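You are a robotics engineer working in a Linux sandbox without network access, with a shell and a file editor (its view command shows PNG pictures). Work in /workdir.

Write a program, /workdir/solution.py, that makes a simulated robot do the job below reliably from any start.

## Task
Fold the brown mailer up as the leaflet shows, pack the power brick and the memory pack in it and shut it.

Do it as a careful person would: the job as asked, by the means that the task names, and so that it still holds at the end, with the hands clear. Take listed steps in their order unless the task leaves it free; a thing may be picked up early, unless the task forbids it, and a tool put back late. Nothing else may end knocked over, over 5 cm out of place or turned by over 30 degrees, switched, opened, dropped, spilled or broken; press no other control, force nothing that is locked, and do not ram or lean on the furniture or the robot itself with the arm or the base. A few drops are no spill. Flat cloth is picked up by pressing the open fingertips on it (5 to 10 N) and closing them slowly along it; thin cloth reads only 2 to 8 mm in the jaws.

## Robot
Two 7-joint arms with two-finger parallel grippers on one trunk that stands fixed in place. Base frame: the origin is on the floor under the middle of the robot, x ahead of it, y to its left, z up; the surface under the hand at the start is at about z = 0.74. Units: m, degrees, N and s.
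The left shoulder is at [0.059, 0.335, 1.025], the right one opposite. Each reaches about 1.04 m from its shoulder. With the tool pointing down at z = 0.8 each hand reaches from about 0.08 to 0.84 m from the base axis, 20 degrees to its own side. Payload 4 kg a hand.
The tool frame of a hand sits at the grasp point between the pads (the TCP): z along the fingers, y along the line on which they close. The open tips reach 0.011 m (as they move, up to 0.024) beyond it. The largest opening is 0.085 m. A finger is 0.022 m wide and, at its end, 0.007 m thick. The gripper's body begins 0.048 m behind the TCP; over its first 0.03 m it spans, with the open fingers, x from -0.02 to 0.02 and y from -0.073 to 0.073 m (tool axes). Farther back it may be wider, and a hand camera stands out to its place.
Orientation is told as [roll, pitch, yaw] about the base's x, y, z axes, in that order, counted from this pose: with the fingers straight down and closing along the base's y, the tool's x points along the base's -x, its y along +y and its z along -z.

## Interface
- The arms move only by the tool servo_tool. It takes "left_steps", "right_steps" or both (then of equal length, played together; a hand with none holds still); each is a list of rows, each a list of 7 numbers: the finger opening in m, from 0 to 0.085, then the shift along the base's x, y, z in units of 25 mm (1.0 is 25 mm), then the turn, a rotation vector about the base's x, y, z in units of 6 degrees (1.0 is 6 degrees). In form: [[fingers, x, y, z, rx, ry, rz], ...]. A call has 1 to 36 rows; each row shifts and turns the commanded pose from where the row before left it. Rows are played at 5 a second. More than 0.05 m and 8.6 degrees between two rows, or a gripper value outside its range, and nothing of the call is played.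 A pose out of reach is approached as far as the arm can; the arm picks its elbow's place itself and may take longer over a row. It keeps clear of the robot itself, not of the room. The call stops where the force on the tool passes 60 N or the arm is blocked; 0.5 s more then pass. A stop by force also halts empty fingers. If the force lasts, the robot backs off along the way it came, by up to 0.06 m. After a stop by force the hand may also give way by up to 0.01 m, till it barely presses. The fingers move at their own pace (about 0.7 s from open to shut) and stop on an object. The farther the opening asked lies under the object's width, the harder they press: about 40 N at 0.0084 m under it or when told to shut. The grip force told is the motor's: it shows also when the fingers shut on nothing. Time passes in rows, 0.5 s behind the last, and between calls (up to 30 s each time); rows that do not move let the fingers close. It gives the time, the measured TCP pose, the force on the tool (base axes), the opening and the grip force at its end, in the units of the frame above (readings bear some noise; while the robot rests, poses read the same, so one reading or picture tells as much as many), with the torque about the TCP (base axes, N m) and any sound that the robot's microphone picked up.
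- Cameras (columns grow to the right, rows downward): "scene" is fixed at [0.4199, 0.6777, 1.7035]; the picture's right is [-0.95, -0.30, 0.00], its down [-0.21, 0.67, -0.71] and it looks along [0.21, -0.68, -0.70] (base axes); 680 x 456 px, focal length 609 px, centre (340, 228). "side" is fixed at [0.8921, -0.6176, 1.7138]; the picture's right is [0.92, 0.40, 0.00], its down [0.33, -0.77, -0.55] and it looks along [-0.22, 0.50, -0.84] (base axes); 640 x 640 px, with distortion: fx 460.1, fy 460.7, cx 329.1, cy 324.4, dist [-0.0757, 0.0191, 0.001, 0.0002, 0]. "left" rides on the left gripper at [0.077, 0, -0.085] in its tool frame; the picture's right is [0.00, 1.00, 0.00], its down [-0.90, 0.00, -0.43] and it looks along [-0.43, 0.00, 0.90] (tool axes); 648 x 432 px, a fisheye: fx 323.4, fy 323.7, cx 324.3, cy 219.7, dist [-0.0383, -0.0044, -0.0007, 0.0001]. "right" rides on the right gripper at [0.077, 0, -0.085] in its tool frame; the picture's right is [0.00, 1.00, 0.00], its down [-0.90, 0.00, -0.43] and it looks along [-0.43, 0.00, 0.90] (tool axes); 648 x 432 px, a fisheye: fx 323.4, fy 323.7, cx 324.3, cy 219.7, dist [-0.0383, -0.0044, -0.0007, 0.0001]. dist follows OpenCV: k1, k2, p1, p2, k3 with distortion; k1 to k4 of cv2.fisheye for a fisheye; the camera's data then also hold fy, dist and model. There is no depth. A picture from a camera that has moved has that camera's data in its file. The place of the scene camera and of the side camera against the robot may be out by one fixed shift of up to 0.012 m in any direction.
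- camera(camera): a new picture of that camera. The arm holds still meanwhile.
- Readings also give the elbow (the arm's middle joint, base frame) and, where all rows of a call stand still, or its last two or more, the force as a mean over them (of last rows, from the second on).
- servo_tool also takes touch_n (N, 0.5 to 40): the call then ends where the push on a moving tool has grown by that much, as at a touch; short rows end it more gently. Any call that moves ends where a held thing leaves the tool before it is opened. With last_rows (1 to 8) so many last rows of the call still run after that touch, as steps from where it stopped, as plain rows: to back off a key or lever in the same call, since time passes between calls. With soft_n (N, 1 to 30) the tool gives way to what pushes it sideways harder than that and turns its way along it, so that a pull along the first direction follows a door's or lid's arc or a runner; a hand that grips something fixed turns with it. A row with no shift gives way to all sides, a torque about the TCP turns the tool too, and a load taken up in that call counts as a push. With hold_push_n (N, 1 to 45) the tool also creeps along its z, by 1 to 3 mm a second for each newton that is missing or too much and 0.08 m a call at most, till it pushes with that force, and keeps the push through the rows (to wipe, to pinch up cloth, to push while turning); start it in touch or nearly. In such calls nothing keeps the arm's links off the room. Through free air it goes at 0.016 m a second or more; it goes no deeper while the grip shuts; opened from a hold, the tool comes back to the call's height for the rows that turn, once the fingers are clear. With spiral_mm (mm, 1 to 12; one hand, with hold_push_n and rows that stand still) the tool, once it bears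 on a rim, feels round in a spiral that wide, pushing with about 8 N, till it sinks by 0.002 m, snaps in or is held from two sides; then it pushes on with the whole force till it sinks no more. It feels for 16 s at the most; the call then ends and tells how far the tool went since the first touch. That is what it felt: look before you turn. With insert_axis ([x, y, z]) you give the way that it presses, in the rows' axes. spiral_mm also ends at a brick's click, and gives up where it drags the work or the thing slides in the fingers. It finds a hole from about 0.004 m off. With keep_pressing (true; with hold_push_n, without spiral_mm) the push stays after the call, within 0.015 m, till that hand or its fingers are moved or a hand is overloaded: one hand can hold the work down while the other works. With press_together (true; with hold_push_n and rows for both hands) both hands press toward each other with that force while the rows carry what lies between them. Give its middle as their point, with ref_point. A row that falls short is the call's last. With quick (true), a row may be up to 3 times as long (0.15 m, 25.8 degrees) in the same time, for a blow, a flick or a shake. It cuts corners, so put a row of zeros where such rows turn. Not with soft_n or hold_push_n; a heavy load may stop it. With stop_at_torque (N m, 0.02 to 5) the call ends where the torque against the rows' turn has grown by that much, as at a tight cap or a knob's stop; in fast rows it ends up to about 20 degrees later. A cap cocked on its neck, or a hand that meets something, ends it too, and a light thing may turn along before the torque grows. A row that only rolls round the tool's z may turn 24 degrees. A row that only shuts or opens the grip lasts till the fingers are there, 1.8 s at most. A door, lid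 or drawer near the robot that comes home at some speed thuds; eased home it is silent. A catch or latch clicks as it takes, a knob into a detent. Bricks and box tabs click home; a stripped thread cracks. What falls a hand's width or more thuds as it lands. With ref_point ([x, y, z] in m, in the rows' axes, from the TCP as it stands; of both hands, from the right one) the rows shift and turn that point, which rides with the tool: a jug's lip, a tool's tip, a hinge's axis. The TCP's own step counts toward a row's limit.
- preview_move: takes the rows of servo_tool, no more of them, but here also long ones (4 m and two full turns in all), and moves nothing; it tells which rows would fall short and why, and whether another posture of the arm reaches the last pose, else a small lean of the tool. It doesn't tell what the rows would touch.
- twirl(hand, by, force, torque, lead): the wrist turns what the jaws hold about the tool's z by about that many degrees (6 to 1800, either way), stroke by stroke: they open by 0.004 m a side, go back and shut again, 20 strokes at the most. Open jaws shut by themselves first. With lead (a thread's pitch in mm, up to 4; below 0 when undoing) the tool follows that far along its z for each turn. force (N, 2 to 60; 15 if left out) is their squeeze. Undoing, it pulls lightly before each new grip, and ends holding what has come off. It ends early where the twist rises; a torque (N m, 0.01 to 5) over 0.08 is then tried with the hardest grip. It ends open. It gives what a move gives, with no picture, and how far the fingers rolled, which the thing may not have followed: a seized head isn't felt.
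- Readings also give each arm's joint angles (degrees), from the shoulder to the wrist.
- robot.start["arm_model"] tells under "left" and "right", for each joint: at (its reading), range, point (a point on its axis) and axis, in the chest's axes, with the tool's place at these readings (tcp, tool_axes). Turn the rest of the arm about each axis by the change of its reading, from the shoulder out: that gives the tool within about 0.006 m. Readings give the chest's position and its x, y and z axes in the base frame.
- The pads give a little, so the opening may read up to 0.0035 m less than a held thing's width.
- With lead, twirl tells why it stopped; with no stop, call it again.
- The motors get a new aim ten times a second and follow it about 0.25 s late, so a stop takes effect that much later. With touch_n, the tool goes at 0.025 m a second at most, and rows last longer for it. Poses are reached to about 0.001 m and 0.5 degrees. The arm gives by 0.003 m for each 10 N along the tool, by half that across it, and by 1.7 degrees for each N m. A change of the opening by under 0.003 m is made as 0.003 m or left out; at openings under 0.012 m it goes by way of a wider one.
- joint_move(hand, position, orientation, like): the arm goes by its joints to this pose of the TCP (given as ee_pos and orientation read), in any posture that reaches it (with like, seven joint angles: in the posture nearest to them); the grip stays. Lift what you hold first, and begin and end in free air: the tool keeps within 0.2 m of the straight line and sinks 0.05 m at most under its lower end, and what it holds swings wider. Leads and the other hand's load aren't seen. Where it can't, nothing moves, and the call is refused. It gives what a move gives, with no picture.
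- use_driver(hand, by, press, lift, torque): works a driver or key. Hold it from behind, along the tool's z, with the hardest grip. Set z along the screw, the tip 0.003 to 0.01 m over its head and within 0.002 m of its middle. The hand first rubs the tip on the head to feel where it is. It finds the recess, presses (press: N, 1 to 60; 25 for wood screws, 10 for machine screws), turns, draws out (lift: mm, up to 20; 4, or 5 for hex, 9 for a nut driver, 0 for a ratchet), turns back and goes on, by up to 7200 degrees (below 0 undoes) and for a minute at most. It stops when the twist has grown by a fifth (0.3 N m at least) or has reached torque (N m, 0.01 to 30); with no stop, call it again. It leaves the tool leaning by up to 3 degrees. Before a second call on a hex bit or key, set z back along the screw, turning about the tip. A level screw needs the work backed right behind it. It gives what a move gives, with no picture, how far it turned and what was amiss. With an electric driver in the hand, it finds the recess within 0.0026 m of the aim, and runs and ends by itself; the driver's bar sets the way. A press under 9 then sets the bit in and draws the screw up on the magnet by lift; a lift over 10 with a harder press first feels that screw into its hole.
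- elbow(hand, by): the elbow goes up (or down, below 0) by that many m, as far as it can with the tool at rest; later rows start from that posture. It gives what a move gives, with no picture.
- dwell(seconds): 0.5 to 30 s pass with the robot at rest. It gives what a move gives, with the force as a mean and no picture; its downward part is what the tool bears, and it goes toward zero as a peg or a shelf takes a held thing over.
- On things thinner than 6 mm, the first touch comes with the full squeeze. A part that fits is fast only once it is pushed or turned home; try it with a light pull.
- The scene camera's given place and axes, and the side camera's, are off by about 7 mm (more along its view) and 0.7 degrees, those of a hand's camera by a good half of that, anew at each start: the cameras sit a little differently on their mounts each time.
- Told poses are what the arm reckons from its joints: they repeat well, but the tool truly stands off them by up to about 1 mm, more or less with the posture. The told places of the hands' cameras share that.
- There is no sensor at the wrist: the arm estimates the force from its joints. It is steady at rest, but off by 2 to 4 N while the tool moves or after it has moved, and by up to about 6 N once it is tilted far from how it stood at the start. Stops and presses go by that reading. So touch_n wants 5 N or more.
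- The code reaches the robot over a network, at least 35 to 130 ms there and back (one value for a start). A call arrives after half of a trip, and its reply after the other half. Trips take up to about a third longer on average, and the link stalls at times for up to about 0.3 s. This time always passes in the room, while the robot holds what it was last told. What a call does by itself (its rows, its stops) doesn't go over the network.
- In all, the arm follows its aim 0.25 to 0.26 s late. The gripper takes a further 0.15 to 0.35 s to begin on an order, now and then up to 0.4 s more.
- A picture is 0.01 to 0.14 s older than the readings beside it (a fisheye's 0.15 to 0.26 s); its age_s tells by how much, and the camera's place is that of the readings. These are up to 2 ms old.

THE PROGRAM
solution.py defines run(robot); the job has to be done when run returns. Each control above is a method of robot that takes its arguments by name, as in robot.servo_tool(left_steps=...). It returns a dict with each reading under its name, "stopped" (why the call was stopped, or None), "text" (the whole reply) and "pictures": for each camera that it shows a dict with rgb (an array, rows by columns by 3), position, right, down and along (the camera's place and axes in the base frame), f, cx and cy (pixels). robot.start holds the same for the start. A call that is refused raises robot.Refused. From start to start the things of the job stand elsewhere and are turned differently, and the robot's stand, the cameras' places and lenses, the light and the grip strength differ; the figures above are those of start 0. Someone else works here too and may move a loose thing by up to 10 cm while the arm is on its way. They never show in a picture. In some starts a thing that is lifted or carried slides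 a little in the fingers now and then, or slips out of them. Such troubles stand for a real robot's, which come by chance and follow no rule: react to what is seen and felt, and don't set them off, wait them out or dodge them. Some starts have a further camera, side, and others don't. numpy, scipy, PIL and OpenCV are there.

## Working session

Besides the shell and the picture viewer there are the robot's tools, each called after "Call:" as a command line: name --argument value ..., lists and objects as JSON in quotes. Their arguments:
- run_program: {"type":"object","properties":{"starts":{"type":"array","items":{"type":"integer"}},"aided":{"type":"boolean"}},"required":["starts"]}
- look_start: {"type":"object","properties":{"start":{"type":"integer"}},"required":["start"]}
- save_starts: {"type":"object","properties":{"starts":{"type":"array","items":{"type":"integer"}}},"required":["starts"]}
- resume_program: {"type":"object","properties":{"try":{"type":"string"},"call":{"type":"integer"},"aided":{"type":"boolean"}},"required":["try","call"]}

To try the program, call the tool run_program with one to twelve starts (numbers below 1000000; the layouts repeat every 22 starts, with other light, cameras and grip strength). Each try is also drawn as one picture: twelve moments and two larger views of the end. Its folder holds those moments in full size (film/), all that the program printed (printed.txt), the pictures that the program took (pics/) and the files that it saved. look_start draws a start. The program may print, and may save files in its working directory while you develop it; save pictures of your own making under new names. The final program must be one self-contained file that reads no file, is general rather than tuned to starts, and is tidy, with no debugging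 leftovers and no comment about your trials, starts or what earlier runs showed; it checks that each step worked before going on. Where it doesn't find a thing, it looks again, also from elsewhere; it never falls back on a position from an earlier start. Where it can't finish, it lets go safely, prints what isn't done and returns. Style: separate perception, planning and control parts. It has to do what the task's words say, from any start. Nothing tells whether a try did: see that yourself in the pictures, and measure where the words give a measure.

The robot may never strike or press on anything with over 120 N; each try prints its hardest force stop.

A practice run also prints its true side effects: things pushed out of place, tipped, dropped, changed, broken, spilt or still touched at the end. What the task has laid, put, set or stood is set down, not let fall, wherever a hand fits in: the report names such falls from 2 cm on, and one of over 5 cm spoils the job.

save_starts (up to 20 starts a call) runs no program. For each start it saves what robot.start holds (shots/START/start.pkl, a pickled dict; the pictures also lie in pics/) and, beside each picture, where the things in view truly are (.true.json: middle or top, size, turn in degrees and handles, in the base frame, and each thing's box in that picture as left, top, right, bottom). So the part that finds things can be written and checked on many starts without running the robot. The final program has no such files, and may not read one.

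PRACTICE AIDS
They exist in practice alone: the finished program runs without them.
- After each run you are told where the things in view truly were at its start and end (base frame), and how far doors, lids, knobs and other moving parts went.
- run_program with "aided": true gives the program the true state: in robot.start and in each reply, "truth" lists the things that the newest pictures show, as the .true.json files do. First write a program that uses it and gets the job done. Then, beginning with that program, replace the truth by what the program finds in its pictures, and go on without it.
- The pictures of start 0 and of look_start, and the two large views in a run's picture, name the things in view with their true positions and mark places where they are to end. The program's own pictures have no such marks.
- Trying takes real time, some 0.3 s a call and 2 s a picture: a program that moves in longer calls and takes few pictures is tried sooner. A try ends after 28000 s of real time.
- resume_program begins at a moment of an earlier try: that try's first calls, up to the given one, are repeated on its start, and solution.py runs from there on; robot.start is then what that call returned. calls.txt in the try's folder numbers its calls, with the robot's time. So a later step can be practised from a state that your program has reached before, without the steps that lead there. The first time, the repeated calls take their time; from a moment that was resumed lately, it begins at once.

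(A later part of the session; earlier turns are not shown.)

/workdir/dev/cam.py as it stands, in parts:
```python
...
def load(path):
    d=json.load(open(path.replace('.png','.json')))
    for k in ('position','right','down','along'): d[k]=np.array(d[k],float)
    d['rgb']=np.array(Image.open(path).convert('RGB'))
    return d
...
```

View /workdir/view/top_all1.png

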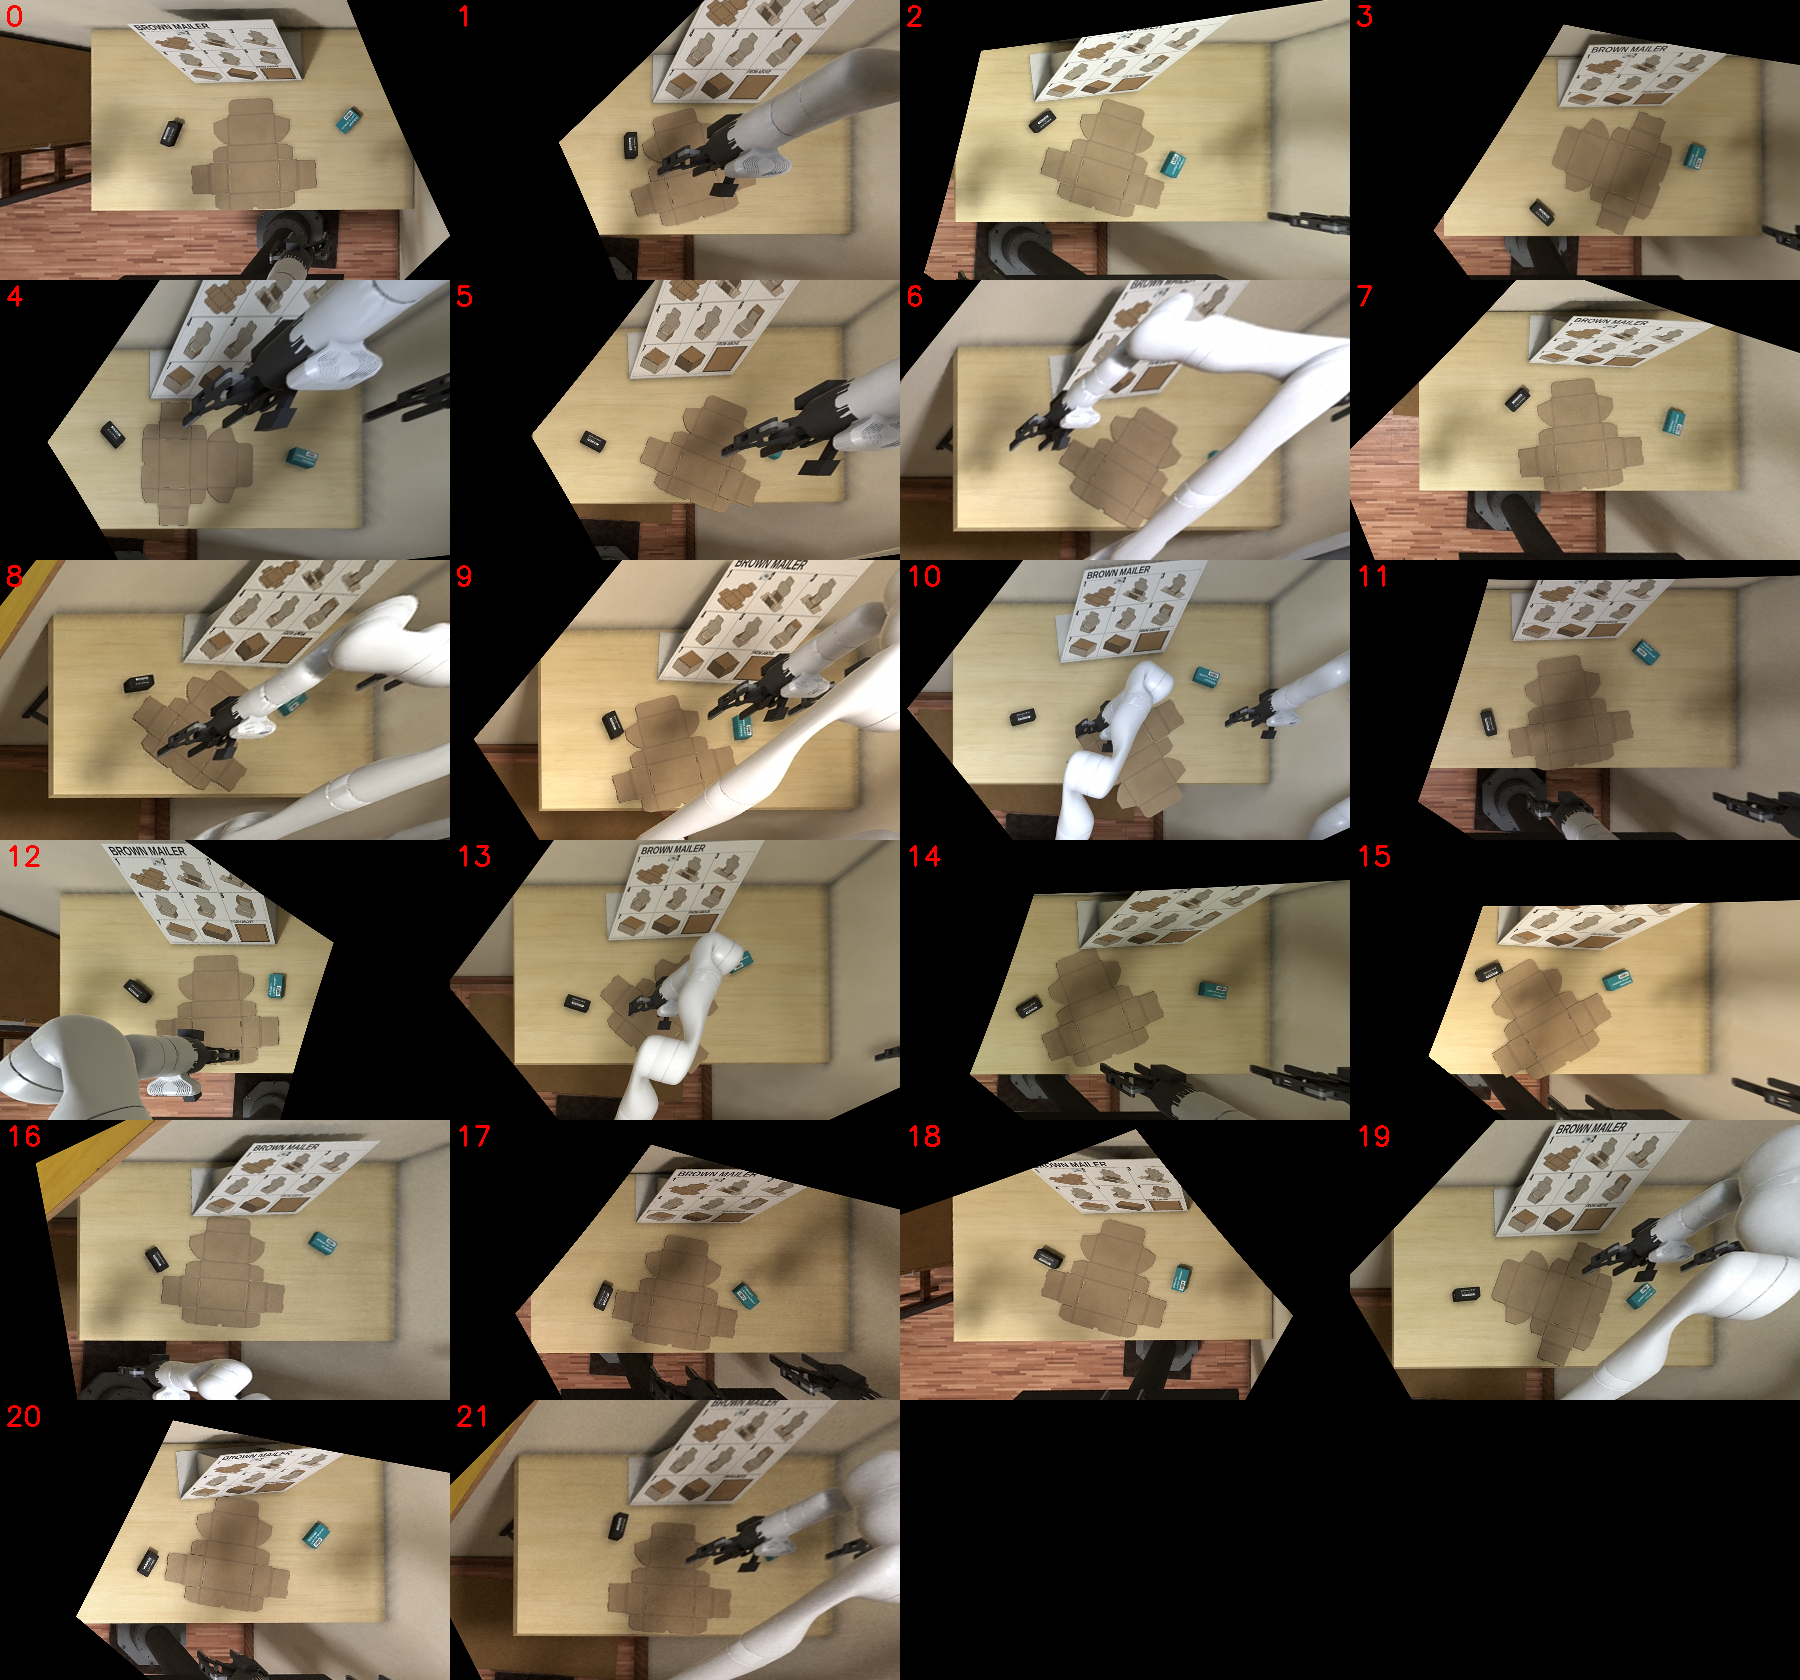

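```bash
cd /workdir; cat > solution.py <<'E'
import numpy as np, os, sys, time
from scipy.spatial.transform import Rotation as Rot
R0=np.diag([-1.,1.,-1.])
def rpy(r,p,y): return Rot.from_euler('xyz',[r,p,y],degrees=True).as_matrix()@R0
def run(robot):
    print(os.getcwd(), os.listdir('.'), os.path.exists('/workdir/dev'))
    st=[robot.start]
    def go(h,p,R,g=0.085):
        p0=np.array(st[0][h+'_ee_pos']); Ra=rpy(*st[0][h+'_orientation'])
        d=np.array(p)-p0; w=Rot.from_matrix(R@Ra.T).as_rotvec(degrees=True)
        n=int(max(1,np.ceil(np.linalg.norm(d)/0.035),np.ceil(np.linalg.norm(w)/7)))
        rows=[[g,*(d/n/0.025),*(w/n/6)]]*n
        r=robot.servo_tool(**{h+'_steps':[list(map(float,x)) for x in rows]})
        st[0]=r
        print(r['text']); print(r.keys(), list(r['pictures']))
        return r
    go('right',[0.78,-0.1,1.0],rpy(0,-35,0))
    r=robot.camera(camera='right'); print(r['text'], r.keys())
    for y in (-0.21,-0.09,0.03):
        for x,z in ((0.93,0.99),(0.88,0.86)):
            go('right',[x,y,z],rpy(0,-35,0))
            robot.camera(camera='right')
    go('right',[0.7,-0.1,1.0],rpy(0,0,0))
    for p in ([0.6,-0.11,1.0],[0.55,-0.11,0.87],[0.55,-0.27,0.85],[0.55,0.05,0.85],[0.75,-0.11,0.87],[0.7,-0.22,0.82],[0.48,-0.22,0.82]):
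        go('right',p,rpy(0,25,0))
        r=robot.camera(camera='right')
    print(r.get('truth'))
E
```

```text
(no output)
```

Call:
run_program --starts '[0]' --aided true

```text
start 0: the program ran to its end; ended at 25 s after 29 calls; force stops 0; side effects: none; picture: runs/003_start0/film.png
truly, at the start (base frame, m): brown mailer middle [0.594, -0.115, 0.741], turned -87.0 degrees; power brick middle [0.768, 0.203, 0.752], turned 158.0 degrees; brown mailer inside top [0.598, -0.114, 0.743], turned -87.0 degrees; memory pack middle [0.815, -0.488, 0.749], turned 138.0 degrees; brown mailer right inner wall middle [0.604, -0.326, 0.741], turned to 0.0 degrees (shut 90.0, open 0.0); brown mailer right wall top middle [0.602, -0.289, 0.741], turned to 0.0 degrees (shut 90.0, open 0.0); brown mailer right front ear middle [0.506, -0.246, 0.741], turned to -0.0 degrees (shut 90.0, open 0.0); brown mailer right outer wall middle [0.6, -0.252, 0.741], turned to 0.0 degrees (shut 90.0, open 0.0); brown mailer right back ear middle [0.694, -0.238, 0.741], turned to 0.0 degrees (shut 90.0, open 0.0); brown mailer front wall middle [0.499, -0.119, 0.741], turned to 0.0 degrees (shut 90.0, open 0.0); brown mailer right lid wing middle [0.789, -0.223, 0.741], turned to 0.0 degrees (shut 90.0, open 0.0)
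truly, at the end (base frame, m): brown mailer middle [0.594, -0.115, 0.741], turned -87.0 degrees; power brick middle [0.768, 0.203, 0.752], turned 158.0 degrees; brown mailer inside top [0.598, -0.114, 0.743], turned -87.0 degrees; memory pack middle [0.815, -0.488, 0.749], turned 138.0 degrees; brown mailer right front ear middle [0.506, -0.246, 0.741], turned to -0.0 degrees (shut 90.0, open 0.0); brown mailer front wall middle [0.499, -0.119, 0.741], turned to 0.0 degrees (shut 90.0, open 0.0); brown mailer right outer wall middle [0.6, -0.252, 0.741], turned to 0.0 degrees (shut 90.0, open 0.0); brown mailer right wall top middle [0.602, -0.289, 0.741], turned to 0.0 degrees (shut 90.0, open 0.0); brown mailer right inner wall middle [0.604, -0.326, 0.741], turned to 0.0 degrees (shut 90.0, open 0.0); brown mailer right back ear middle [0.694, -0.238, 0.741], turned to 0.0 degrees (shut 90.0, open 0.0); brown mailer left front ear middle [0.494, 0.009, 0.741], turned to -0.0 degrees (shut 90.0, open 0.0); brown mailer back wall middle [0.69, -0.11, 0.741], turned to -0.0 degrees (shut 90.0, open 0.0); brown mailer left outer wall middle [0.588, 0.023, 0.741], turned to 0.0 degrees (shut 90.0, open 0.0); brown mailer left wall top middle [0.586, 0.06, 0.741], turned to 0.0 degrees (shut 90.0, open 0.0); brown mailer right lid wing middle [0.789, -0.223, 0.741], turned to 0.0 degrees (shut 90.0, open 0.0); brown mailer left back ear middle [0.683, 0.017, 0.741], turned to 0.0 degrees (shut 90.0, open 0.0)
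truly, parts that move: brown mailer right inner wall turns from 90 (shut) to 0 (open) degrees: 0 at the start, 0 to 0 on the way, 0 at the end; brown mailer right wall top turns from 90 (shut) to 0 (open) degrees: 0 at the start, 0 to 0 on the way, 0 at the end; brown mailer right front ear turns from 90 (shut) to 0 (open) degrees: -0 at the start, -0 to -0 on the way, -0 at the end; brown mailer right outer wall turns from 90 (shut) to 0 (open) degrees: 0 at the start, 0 to 0 on the way, 0 at the end; brown mailer right back ear turns from 90 (shut) to 0 (open) degrees: 0 at the start, 0 to 0 on the way, 0 at the end; brown mailer front wall turns from 90 (shut) to 0 (open) degrees: 0 at the start, 0 to 0 on the way, 0 at the end; brown mailer right lid wing turns from 90 (shut) to 0 (open) degrees: 0 at the start, 0 to 0 on the way, 0 at the end; brown mailer lid turns from 90 (shut) to 0 (open) degrees: -0 at the start, -0 to -0 on the way, -0 at the end
 {'name': 'brown mailer right front ear', 'centre': [0.506, -0.246, 0.741], 'handles': [[0.511, -0.268, 0.741]], 'moves': 'turns', 'axis': [-1.0, -0.04, 0.0], 'pivot': [0.503, -0.219, 0.741], 'now': -0.0, 'shut_open': [90.0, 0.0]}, {'name': 'brown mailer front wall', 'centre': [0.499, -0.119, 0.741], 'moves': 'turns', 'axis': [-0.04, 1.0, 0.0], 'pivot': [0.533, -0.117, 0.741], 'now': 0.0, 'shut_open': [90.0, 0.0]}, {'name': 'brown mailer right outer wall', 'centre': [0.6, -0.252, 0.741], 'moves': 'turns', 'axis': [-1.0, -0.04, 0.0], 'pivot': [0.599, -0.218, 0.741], 'now': 0.0, 'shut_open': [90.0, 0.0]}, {'name': 'brown mailer right wall top', 'centre': [0.602, -0.289, 0.741], 'moves': 'turns', 'axis': [-1.0, -0.04, 0.0], 'pivot': [0.602, -0.286, 0.741], 'now': 0.0, 'shut_open': [90.0, 0.0]}, {'name': 'brown mailer right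 inner wall', 'centre': [0.604, -0.326, 0.741], 'handles': [[0.605, -0.352, 0.741]], 'moves': 'turns', 'axis': [-1.0, -0.04, 0.0], 'pivot': [0.602, -0.293, 0.741], 'now': 0.0, 'shut_open': [90.0, 0.0]}, {'name': 'brown mailer right back ear', 'centre': [0.694, -0.238, 0.741], 'handles': [[0.691, -0.26, 0.741]], 'moves': 'turns', 'axis': [-1.0, -0.04, 0.0], 'pivot': [0.695, -0.21, 0.741], 'now': 0.0, 'shut_open': [90.0, 0.0]}, {'name': 'brown mailer left front ear', 'centre': [0.494, 0.009, 0.741], 'handles': [[0.497, 0.031, 0.741]], 'moves': 'turns', 'axis': [1.0, 0.04, 0.0], 'pivot': [0.494, -0.019, 0.741], 'now': -0.0, 'shut_open': [90.0, 0.0]}, {'name': 'brown mailer back wall', 'centre': [0.69, -0.11, 0.741], 'moves': 'turns', 'axis': [0.04, -1.0, 0.0], 'pivot': [0.656, -0.112, 0.741], 'now': -0.0, 'shut_open': [90.0, 0.0]}, {'name': 'brown mailer left outer wall', 'centre': [0.588, 0.023, 0.741], 'moves': 'turns', 'axis': [1.0, 0.04, 0.0], 'pivot': [0.59, -0.011, 0.741], 'now': 0.0, 'shut_open': [90.0, 0.0]}, {'name': 'brown mailer left wall top', 'centre': [0.586, 0.06, 0.741], 'moves': 'turns', 'axis': [1.0, 0.04, 0.0], 'pivot': [0.587, 0.056, 0.741], 'now': 0.0, 'shut_open': [90.0, 0.0]}, {'name': 'brown mailer right lid wing', 'centre': [0.789, -0.223, 0.741], 'handles': [[0.803, -0.248, 0.741]], 'moves': 'turns', 'axis': [-1.0, -0.04, 0.0], 'pivot': [0.786, -0.198, 0.741], 'now': 0.0, 'shut_open': [90.0, 0.0]}, {'name': 'brown mailer left back ear', 'centre': [0.683, 0.017, 0.741], 'handles': [[0.678, 0.039, 0.741]], 'moves': 'turns', 'axis': [1.0, 0.04, 0.0], 'pivot': [0.686, -0.011, 0.741], 'now': 0.0, 'shut_open': [90.0, 0.0]}]
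```

```bash
cd /workdir; ls runs/003_start0 runs/003_start0/*/; head -c 3500 runs/003_start0/printed.txt; cat runs/003_start0/calls.txt | cut -c1-200 | head -20
```

```text
runs/003_start0:
calls.txt
film
film.png
pics
printed.txt
solution.py

runs/003_start0/film/:
00_0s.png
01_0s.png
02_6s.png
03_6s.png
04_11s.png
05_11s.png
06_17s.png
07_17s.png
08_22s.png
09_22s.png
10_25s.png
11_25s.png

runs/003_start0/pics/:
000_left.json
000_left.png
000_right.json
000_right.png
000_scene.json
000_scene.png
000_side.json
000_side.png
002_right.json
002_right.png
005_right.json
005_right.png
007_right.json
007_right.png
009_right.json
009_right.png
011_right.json
011_right.png
014_right.json
014_right.png
016_right.json
016_right.png
019_right.json
019_right.png
022_right.json
022_right.png
024_right.json
024_right.png
026_right.json
026_right.png
028_right.json
028_right.png
031_right.json
031_right.png
033_right.json
033_right.png
/workdir/runs/003_start0 ['.link', 'solution.py', 'printed.txt', 'pics'] True
t: 3.0
left_ee_pos: [0.4565, 0.5876, 1.0218]
left_orientation: [0.1, 0.0, 0.0]
left_contact_force: [0.6, 0.0, 0.1]
left_torque: [0.08, 0.09, 0.12]
left_gripper_width: 0.0853
left_gripper_force: 0.2
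left_joint angles: [-13.1, 25.0, 31.1, 81.8, -12.9, 76.7, -135.3]
left_elbow: [0.2351, 0.377, 1.4049]
right_ee_pos: [0.7804, -0.0996, 0.9998]
right_orientation: [-0.1, -34.8, 0.2]
right_contact_force: [-2.7, 1.5, 1.8]
right_torque: [-0.14, -0.07, -0.33]
right_gripper_width: 0.0853
right_gripper_force: 0.1
right_joint angles: [48.2, 52.3, 61.4, 63.3, -46.7, 51.7, -175.3]
right_elbow: [0.29, -0.0851, 1.278]
right joints allow a turn about the tool's z of: [0.0, -360.0]
chest position: [0.0, 0.0, 1.0247]
chest axes: [[1.0, 0.0001, 0.0], [-0.0001, 1.0, 0.0], [0.0, 0.0, 1.0]]
dict_keys(['stopped', 'text', 't', 'left_ee_pos', 'left_orientation', 'left_contact_force', 'left_torque', 'left_gripper_width', 'left_gripper_force', 'left_joint angles', 'left_elbow', 'right_ee_pos', 'right_orientation', 'right_contact_force', 'right_torque', 'right_gripper_width', 'right_gripper_force', 'right_joint angles', 'right_elbow', "right joints allow a turn about the tool's z of", 'chest position', 'chest axes', 'truth', 'pictures']) []
taken dict_keys(['stopped', 'text', 'taken', 'truth', 'pictures'])
t: 5.7
left_ee_pos: [0.4566, 0.5876, 1.0217]
left_orientation: [0.0, 0.0, 0.0]
left_contact_force: [1.0, -0.3, 0.0]
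left_torque: [0.05, 0.04, 0.2]
left_gripper_width: 0.0853
left_gripper_force: 0.1
left_joint angles: [-13.1, 25.0, 31.1, 81.8, -12.9, 76.7, -135.3]
left_elbow: [0.2351, 0.377, 1.4049]
right_ee_pos: [0.9074, -0.1951, 0.9909]
right_orientation: [-0.1, -35.2, 0.1]
right_contact_force: [0.4, 1.9, 2.0]
right_torque: [-0.12, 0.28, -0.34]
right_gripper_width: 0.0853
right_gripper_force: 0.0
right_joint angles: [24.8, 71.1, 91.9, 27.7, -85.1, 72.5, -175.6]
right_elbow: [0.4281, -0.173, 1.1548]
right hand out of reach, approached as far as the arm can: row 6 (row 6: joint 7 at its end (1 is at the shoulder); short by 0.026 m and 0.0 degrees)
right joints allow a turn about the tool's z of: [0.0, -350.0]
chest position: [0.0, 0.0, 1.0247]
chest axes: [[1.0, 0.0, 0.0], [0.0, 1.0, 0.0], [0.0, 0.0, 1.0]]
dict_keys(['stopped', 'text', 't', 'left_ee_pos', 'left_orientation', 'left_contact_force', 'left_torque', 'left_gripper_width', 'left_gripper_force', 'left_joint angles', 'left_elbow', 'right_ee_pos', 'right_orientation', 'right_contact_force', 'right_torque', 'right_gripper_width', 'right_gripper_force', 'right_joint angles', 'right_elbow', 'right hand out of reach, approached as far as the arm can', "right joints allow a turn about the tool's z of", 'chest position', 'chest axes', 'truth', 'pictures']) []
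t: 7.2
left_ee_pos: [0.4566, 0.5876, 1.0217]
left_orientation: [0.0, 0.0, 0.0]
left_contact_force: [0.9, -0.2, 0.0]
left_torque: [0.04, 0.06, 0.21]
left_gripper_width: 0.0853
left_gripper_force: 0.1
left_joint angles: [-13.1, 25.0, 31.1, 81.8, -12.9, 76.7, -135.3]
left_elbow: [0.2351, 0.377, 1.4049]
right_ee_pos: [0.8804, -0.2099, 0.8605]
right_orientation: [-0.1, -35.3, 0.1]
right_contact_force: [-1.9, 1.7, 1.4]
right_torque: [0.02, 0.03, -0.16]
right_gripper_width: 0.0853
right_gripper_force: 0.1
right_joint angles: [34.9, 79.2, 87.2, 55.0, -92.7, 61.0, -156.7]
right_elbow: [0.4069, -0.102, 1.0981]
right joints allow a turn about the tool's z of: [10.0, -330.0]
chest position: [-0.01 3.0 s servo_tool
2 3.1 s camera
3 5.7 s servo_tool
4 5.8 s camera
5 7.2 s servo_tool
6 7.3 s camera
7 8.8 s servo_tool
8 8.8 s camera
9 10.1 s servo_tool
10 10.2 s camera
11 11.0 s servo_tool
12 11.1 s camera
13 12.3 s servo_tool
14 12.4 s camera
15 13.4 s servo_tool
16 14.2 s servo_tool
17 14.3 s camera
18 16.7 s servo_tool
19 16.8 s camera
20 18.4 s servo_tool
```

View /workdir/runs/003_start0/film.png

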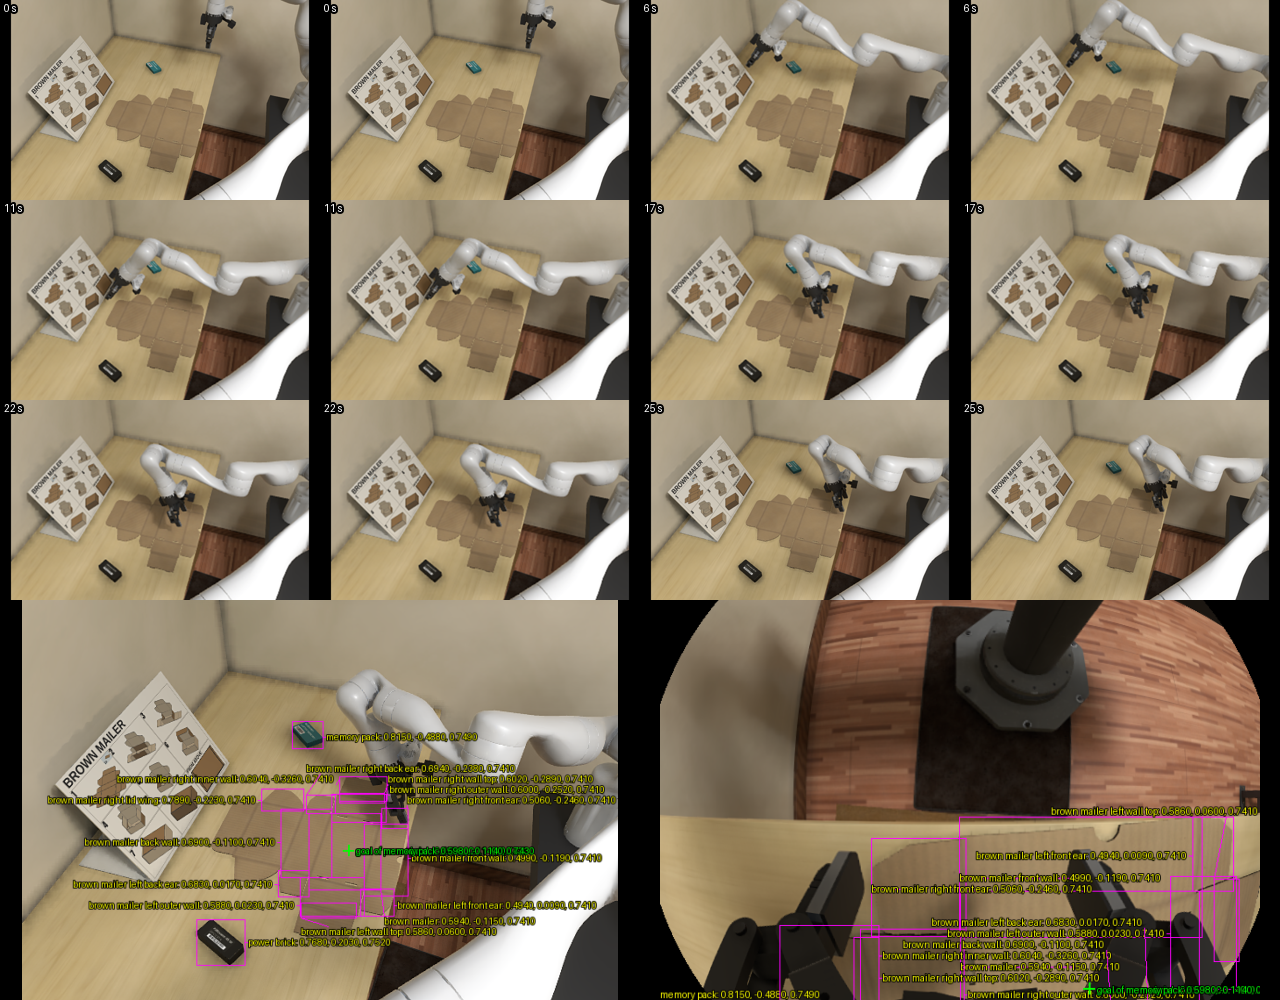

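```bash
cd /workdir; python3 - <<'E'
from PIL import Image
import glob
fs=sorted(glob.glob('runs/003_start0/pics/*_right.png'))[1:]
ims=[Image.open(f).rotate(180) for f in fs]
M=Image.new('RGB',(648*3,432*2))
for i,im in enumerate(ims[1:7]): M.paste(im,((i%3)*648,(i//3)*432))
M.save('view/a.png')
M=Image.new('RGB',(648*3,432*2))
for i,im in enumerate(ims[7:13]): M.paste(im,((i%3)*648,(i//3)*432))
M.save('view/b.png')
E
```

```text
(no output)
```

View /workdir/view/a.png

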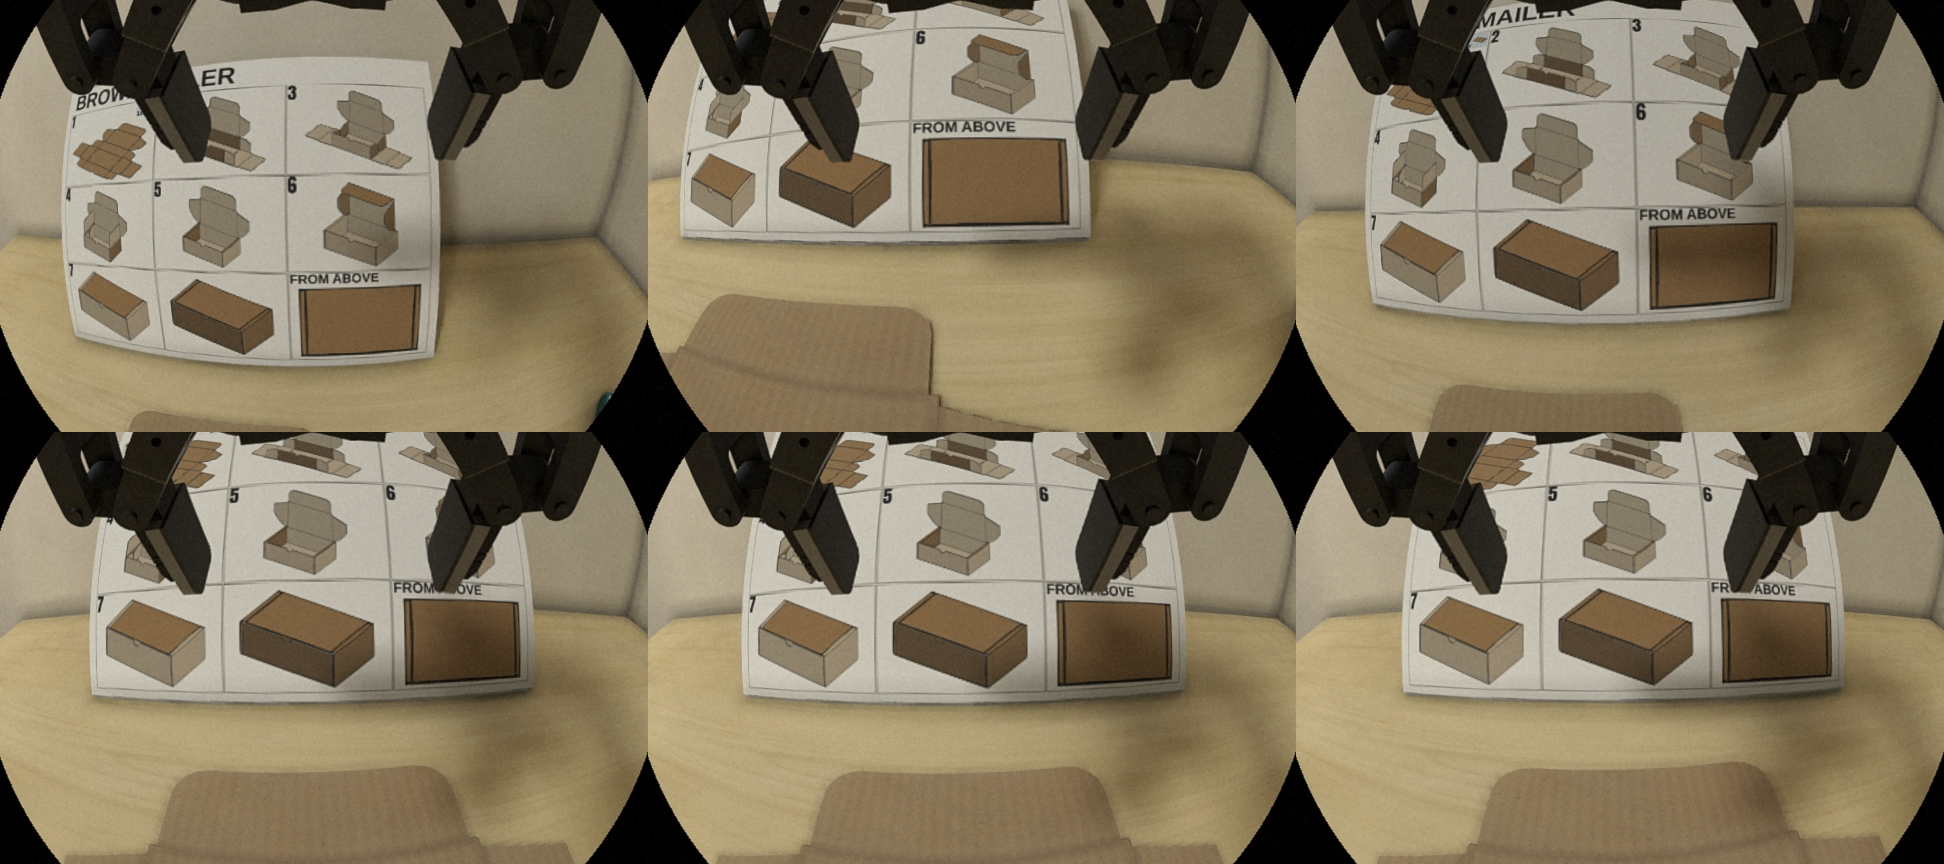

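View /workdir/view/b.png

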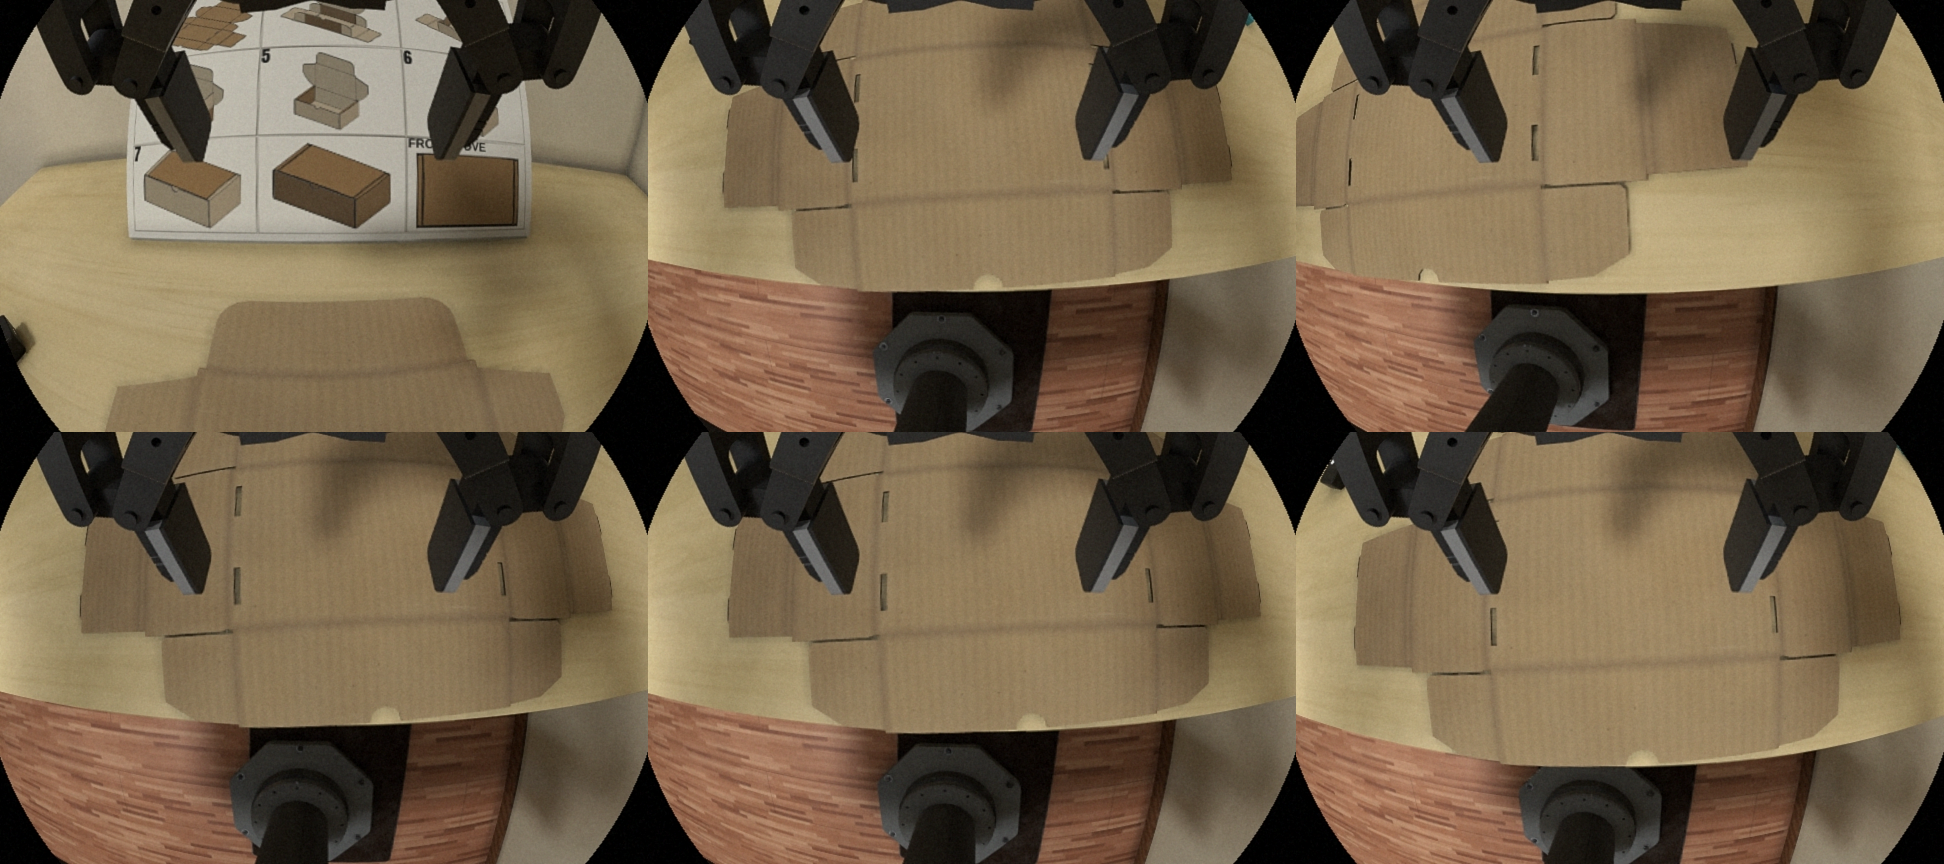

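```bash
cd /workdir; grep -E "right_ee_pos|right_joint|reach|stopp|right_orient" runs/003_start0/printed.txt | grep -v dict_keys | cut -c1-260; python3 - <<'E'
import sys; sys.path.insert(0,'/workdir/dev')
from cam import *
import glob
from scipy.optimize import least_squares
c=load('/workdir/shots/12/pics/000_side.png')
Image.fromarray(c['rgb']).save('view/a.png')
im=Image.open('runs/003_start0/pics/009_right.png').rotate(180).crop((60,0,520,330)).resize((1380,990),Image.LANCZOS); im.save('view/a.png')
im=Image.open('runs/003_start0/pics/005_right.png').rotate(180).crop((50,50,450,370)).resize((1200,960),Image.LANCZOS); im.save('view/b.png')
E
```

```text
right_ee_pos: [0.7804, -0.0996, 0.9998]
right_orientation: [-0.1, -34.8, 0.2]
right_joint angles: [48.2, 52.3, 61.4, 63.3, -46.7, 51.7, -175.3]
right_ee_pos: [0.9074, -0.1951, 0.9909]
right_orientation: [-0.1, -35.2, 0.1]
right_joint angles: [24.8, 71.1, 91.9, 27.7, -85.1, 72.5, -175.6]
right hand out of reach, approached as far as the arm can: row 6 (row 6: joint 7 at its end (1 is at the shoulder); short by 0.026 m and 0.0 degrees)
right_ee_pos: [0.8804, -0.2099, 0.8605]
right_orientation: [-0.1, -35.3, 0.1]
right_joint angles: [34.9, 79.2, 87.2, 55.0, -92.7, 61.0, -156.7]
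right_ee_pos: [0.9045, -0.149, 0.926]
right_orientation: [0.4, -35.3, 0.1]
right_joint angles: [30.9, 75.7, 89.5, 34.4, -84.7, 66.3, -175.1]
right hand out of reach, approached as far as the arm can: row 4 (row 4: joint 7 at its end (1 is at the shoulder); short by 0.028 m and 0.0 degrees)
right_ee_pos: [0.8867, -0.1085, 0.8812]
right_orientation: [0.0, -35.3, 0.0]
right_joint angles: [37.4, 79.5, 90.5, 41.0, -86.1, 63.1, -175.4]
right hand out of reach, approached as far as the arm can: row 3 (row 3: joint 7 at its end (1 is at the shoulder); short by 0.029 m and 0.0 degrees)
right_ee_pos: [0.8868, -0.1056, 0.8824]
right_orientation: [0.0, -35.2, 0.5]
right_joint angles: [37.3, 79.4, 90.3, 40.6, -86.1, 63.1, -175.2]
right hand out of reach, approached as far as the arm can: row 1 (row 1: joint 7 at its end (1 is at the shoulder); short by 0.027 m and 0.0 degrees)
right_ee_pos: [0.8838, -0.0934, 0.8806]
right_orientation: [0.2, -35.6, 1.0]
right_joint angles: [38.6, 81.6, 96.5, 41.5, -92.3, 65.1, -175.1]
right hand out of reach, approached as far as the arm can: row 1 (row 1: joint 7 at its end (1 is at the shoulder); short by 0.022 m and 1.0 degrees)
right_ee_pos: [0.8658, -0.0926, 0.8918]
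right_orientation: [0.0, -32.3, 1.6]
right_joint angles: [38.6, 79.5, 96.0, 41.0, -90.3, 69.6, -175.0]
right hand out of reach, approached as far as the arm can: row 1 (row 1: joint 7 at its end (1 is at the shoulder); short by 0.01 m and 2.0 degrees)
right_ee_pos: [0.8553, -0.0919, 0.8959]
right_orientation: [-0.2, -30.1, 1.6]
right_joint angles: [38.4, 78.6, 95.7, 39.9, -88.9, 72.3, -175.8]
right hand out of reach, approached as far as the arm can: row 1 (row 1: joint 7 at its end (1 is at the shoulder); short by 0.021 m and 4.0 degrees)
right_ee_pos: [0.5502, -0.1102, 0.8701]
right_orientation: [0.5, 24.4, -0.1]
right_joint angles: [41.3, 70.5, 73.5, 51.8, -61.8, 114.0, -171.9]
right_ee_pos: [0.5501, -0.2694, 0.85]
right_orientation: [0.1, 25.5, -0.1]
right_joint angles: [31.9, 70.8, 74.8, 62.9, -54.0, 108.6, -150.9]
right_ee_pos: [0.549, -0.0775, 0.8492]
right_orientation: [0.0, 25.2, 0.1]
right_joint angles: [43.0, 75.7, 79.9, 47.7, -70.9, 117.4, -175.6]
right hand out of reach, approached as far as the arm can: row 7 (row 7: joint 6, 7 at its end (1 is at the shoulder); short by 0.031 m and 0.0 degrees)
right_ee_pos: [0.5524, -0.0787, 0.8494]
right_orientation: [0.2, 24.8, 0.5]
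right_joint angles: [42.5, 75.6, 79.7, 47.1, -70.9, 117.2, -175.5]
right hand out of reach, approached as far as the arm can: row 1 (row 1: joint 6, 7 at its end (1 is at the shoulder); short by 0.031 m and 0.0 degrees)
right_ee_pos: [0.5755, -0.1042, 0.844]
right_orientation: [0.3, 24.6, 0.4]
right_joint angles: [37.8, 76.4, 78.7, 42.6, -71.0, 117.1, -175.5]
right hand out of reach, approached as far as the arm can: row 2 (row 2: joint 6, 7 at its end (1 is at the shoulder); short by 0.035 m and 0.0 degrees)
right_ee_pos: [0.4797, -0.2195, 0.8204]
right_orientation: [0.4, 24.7, 0.3]
right_joint angles: [45.1, 70.5, 76.9, 82.2, -55.4, 101.4, -146.6]
```

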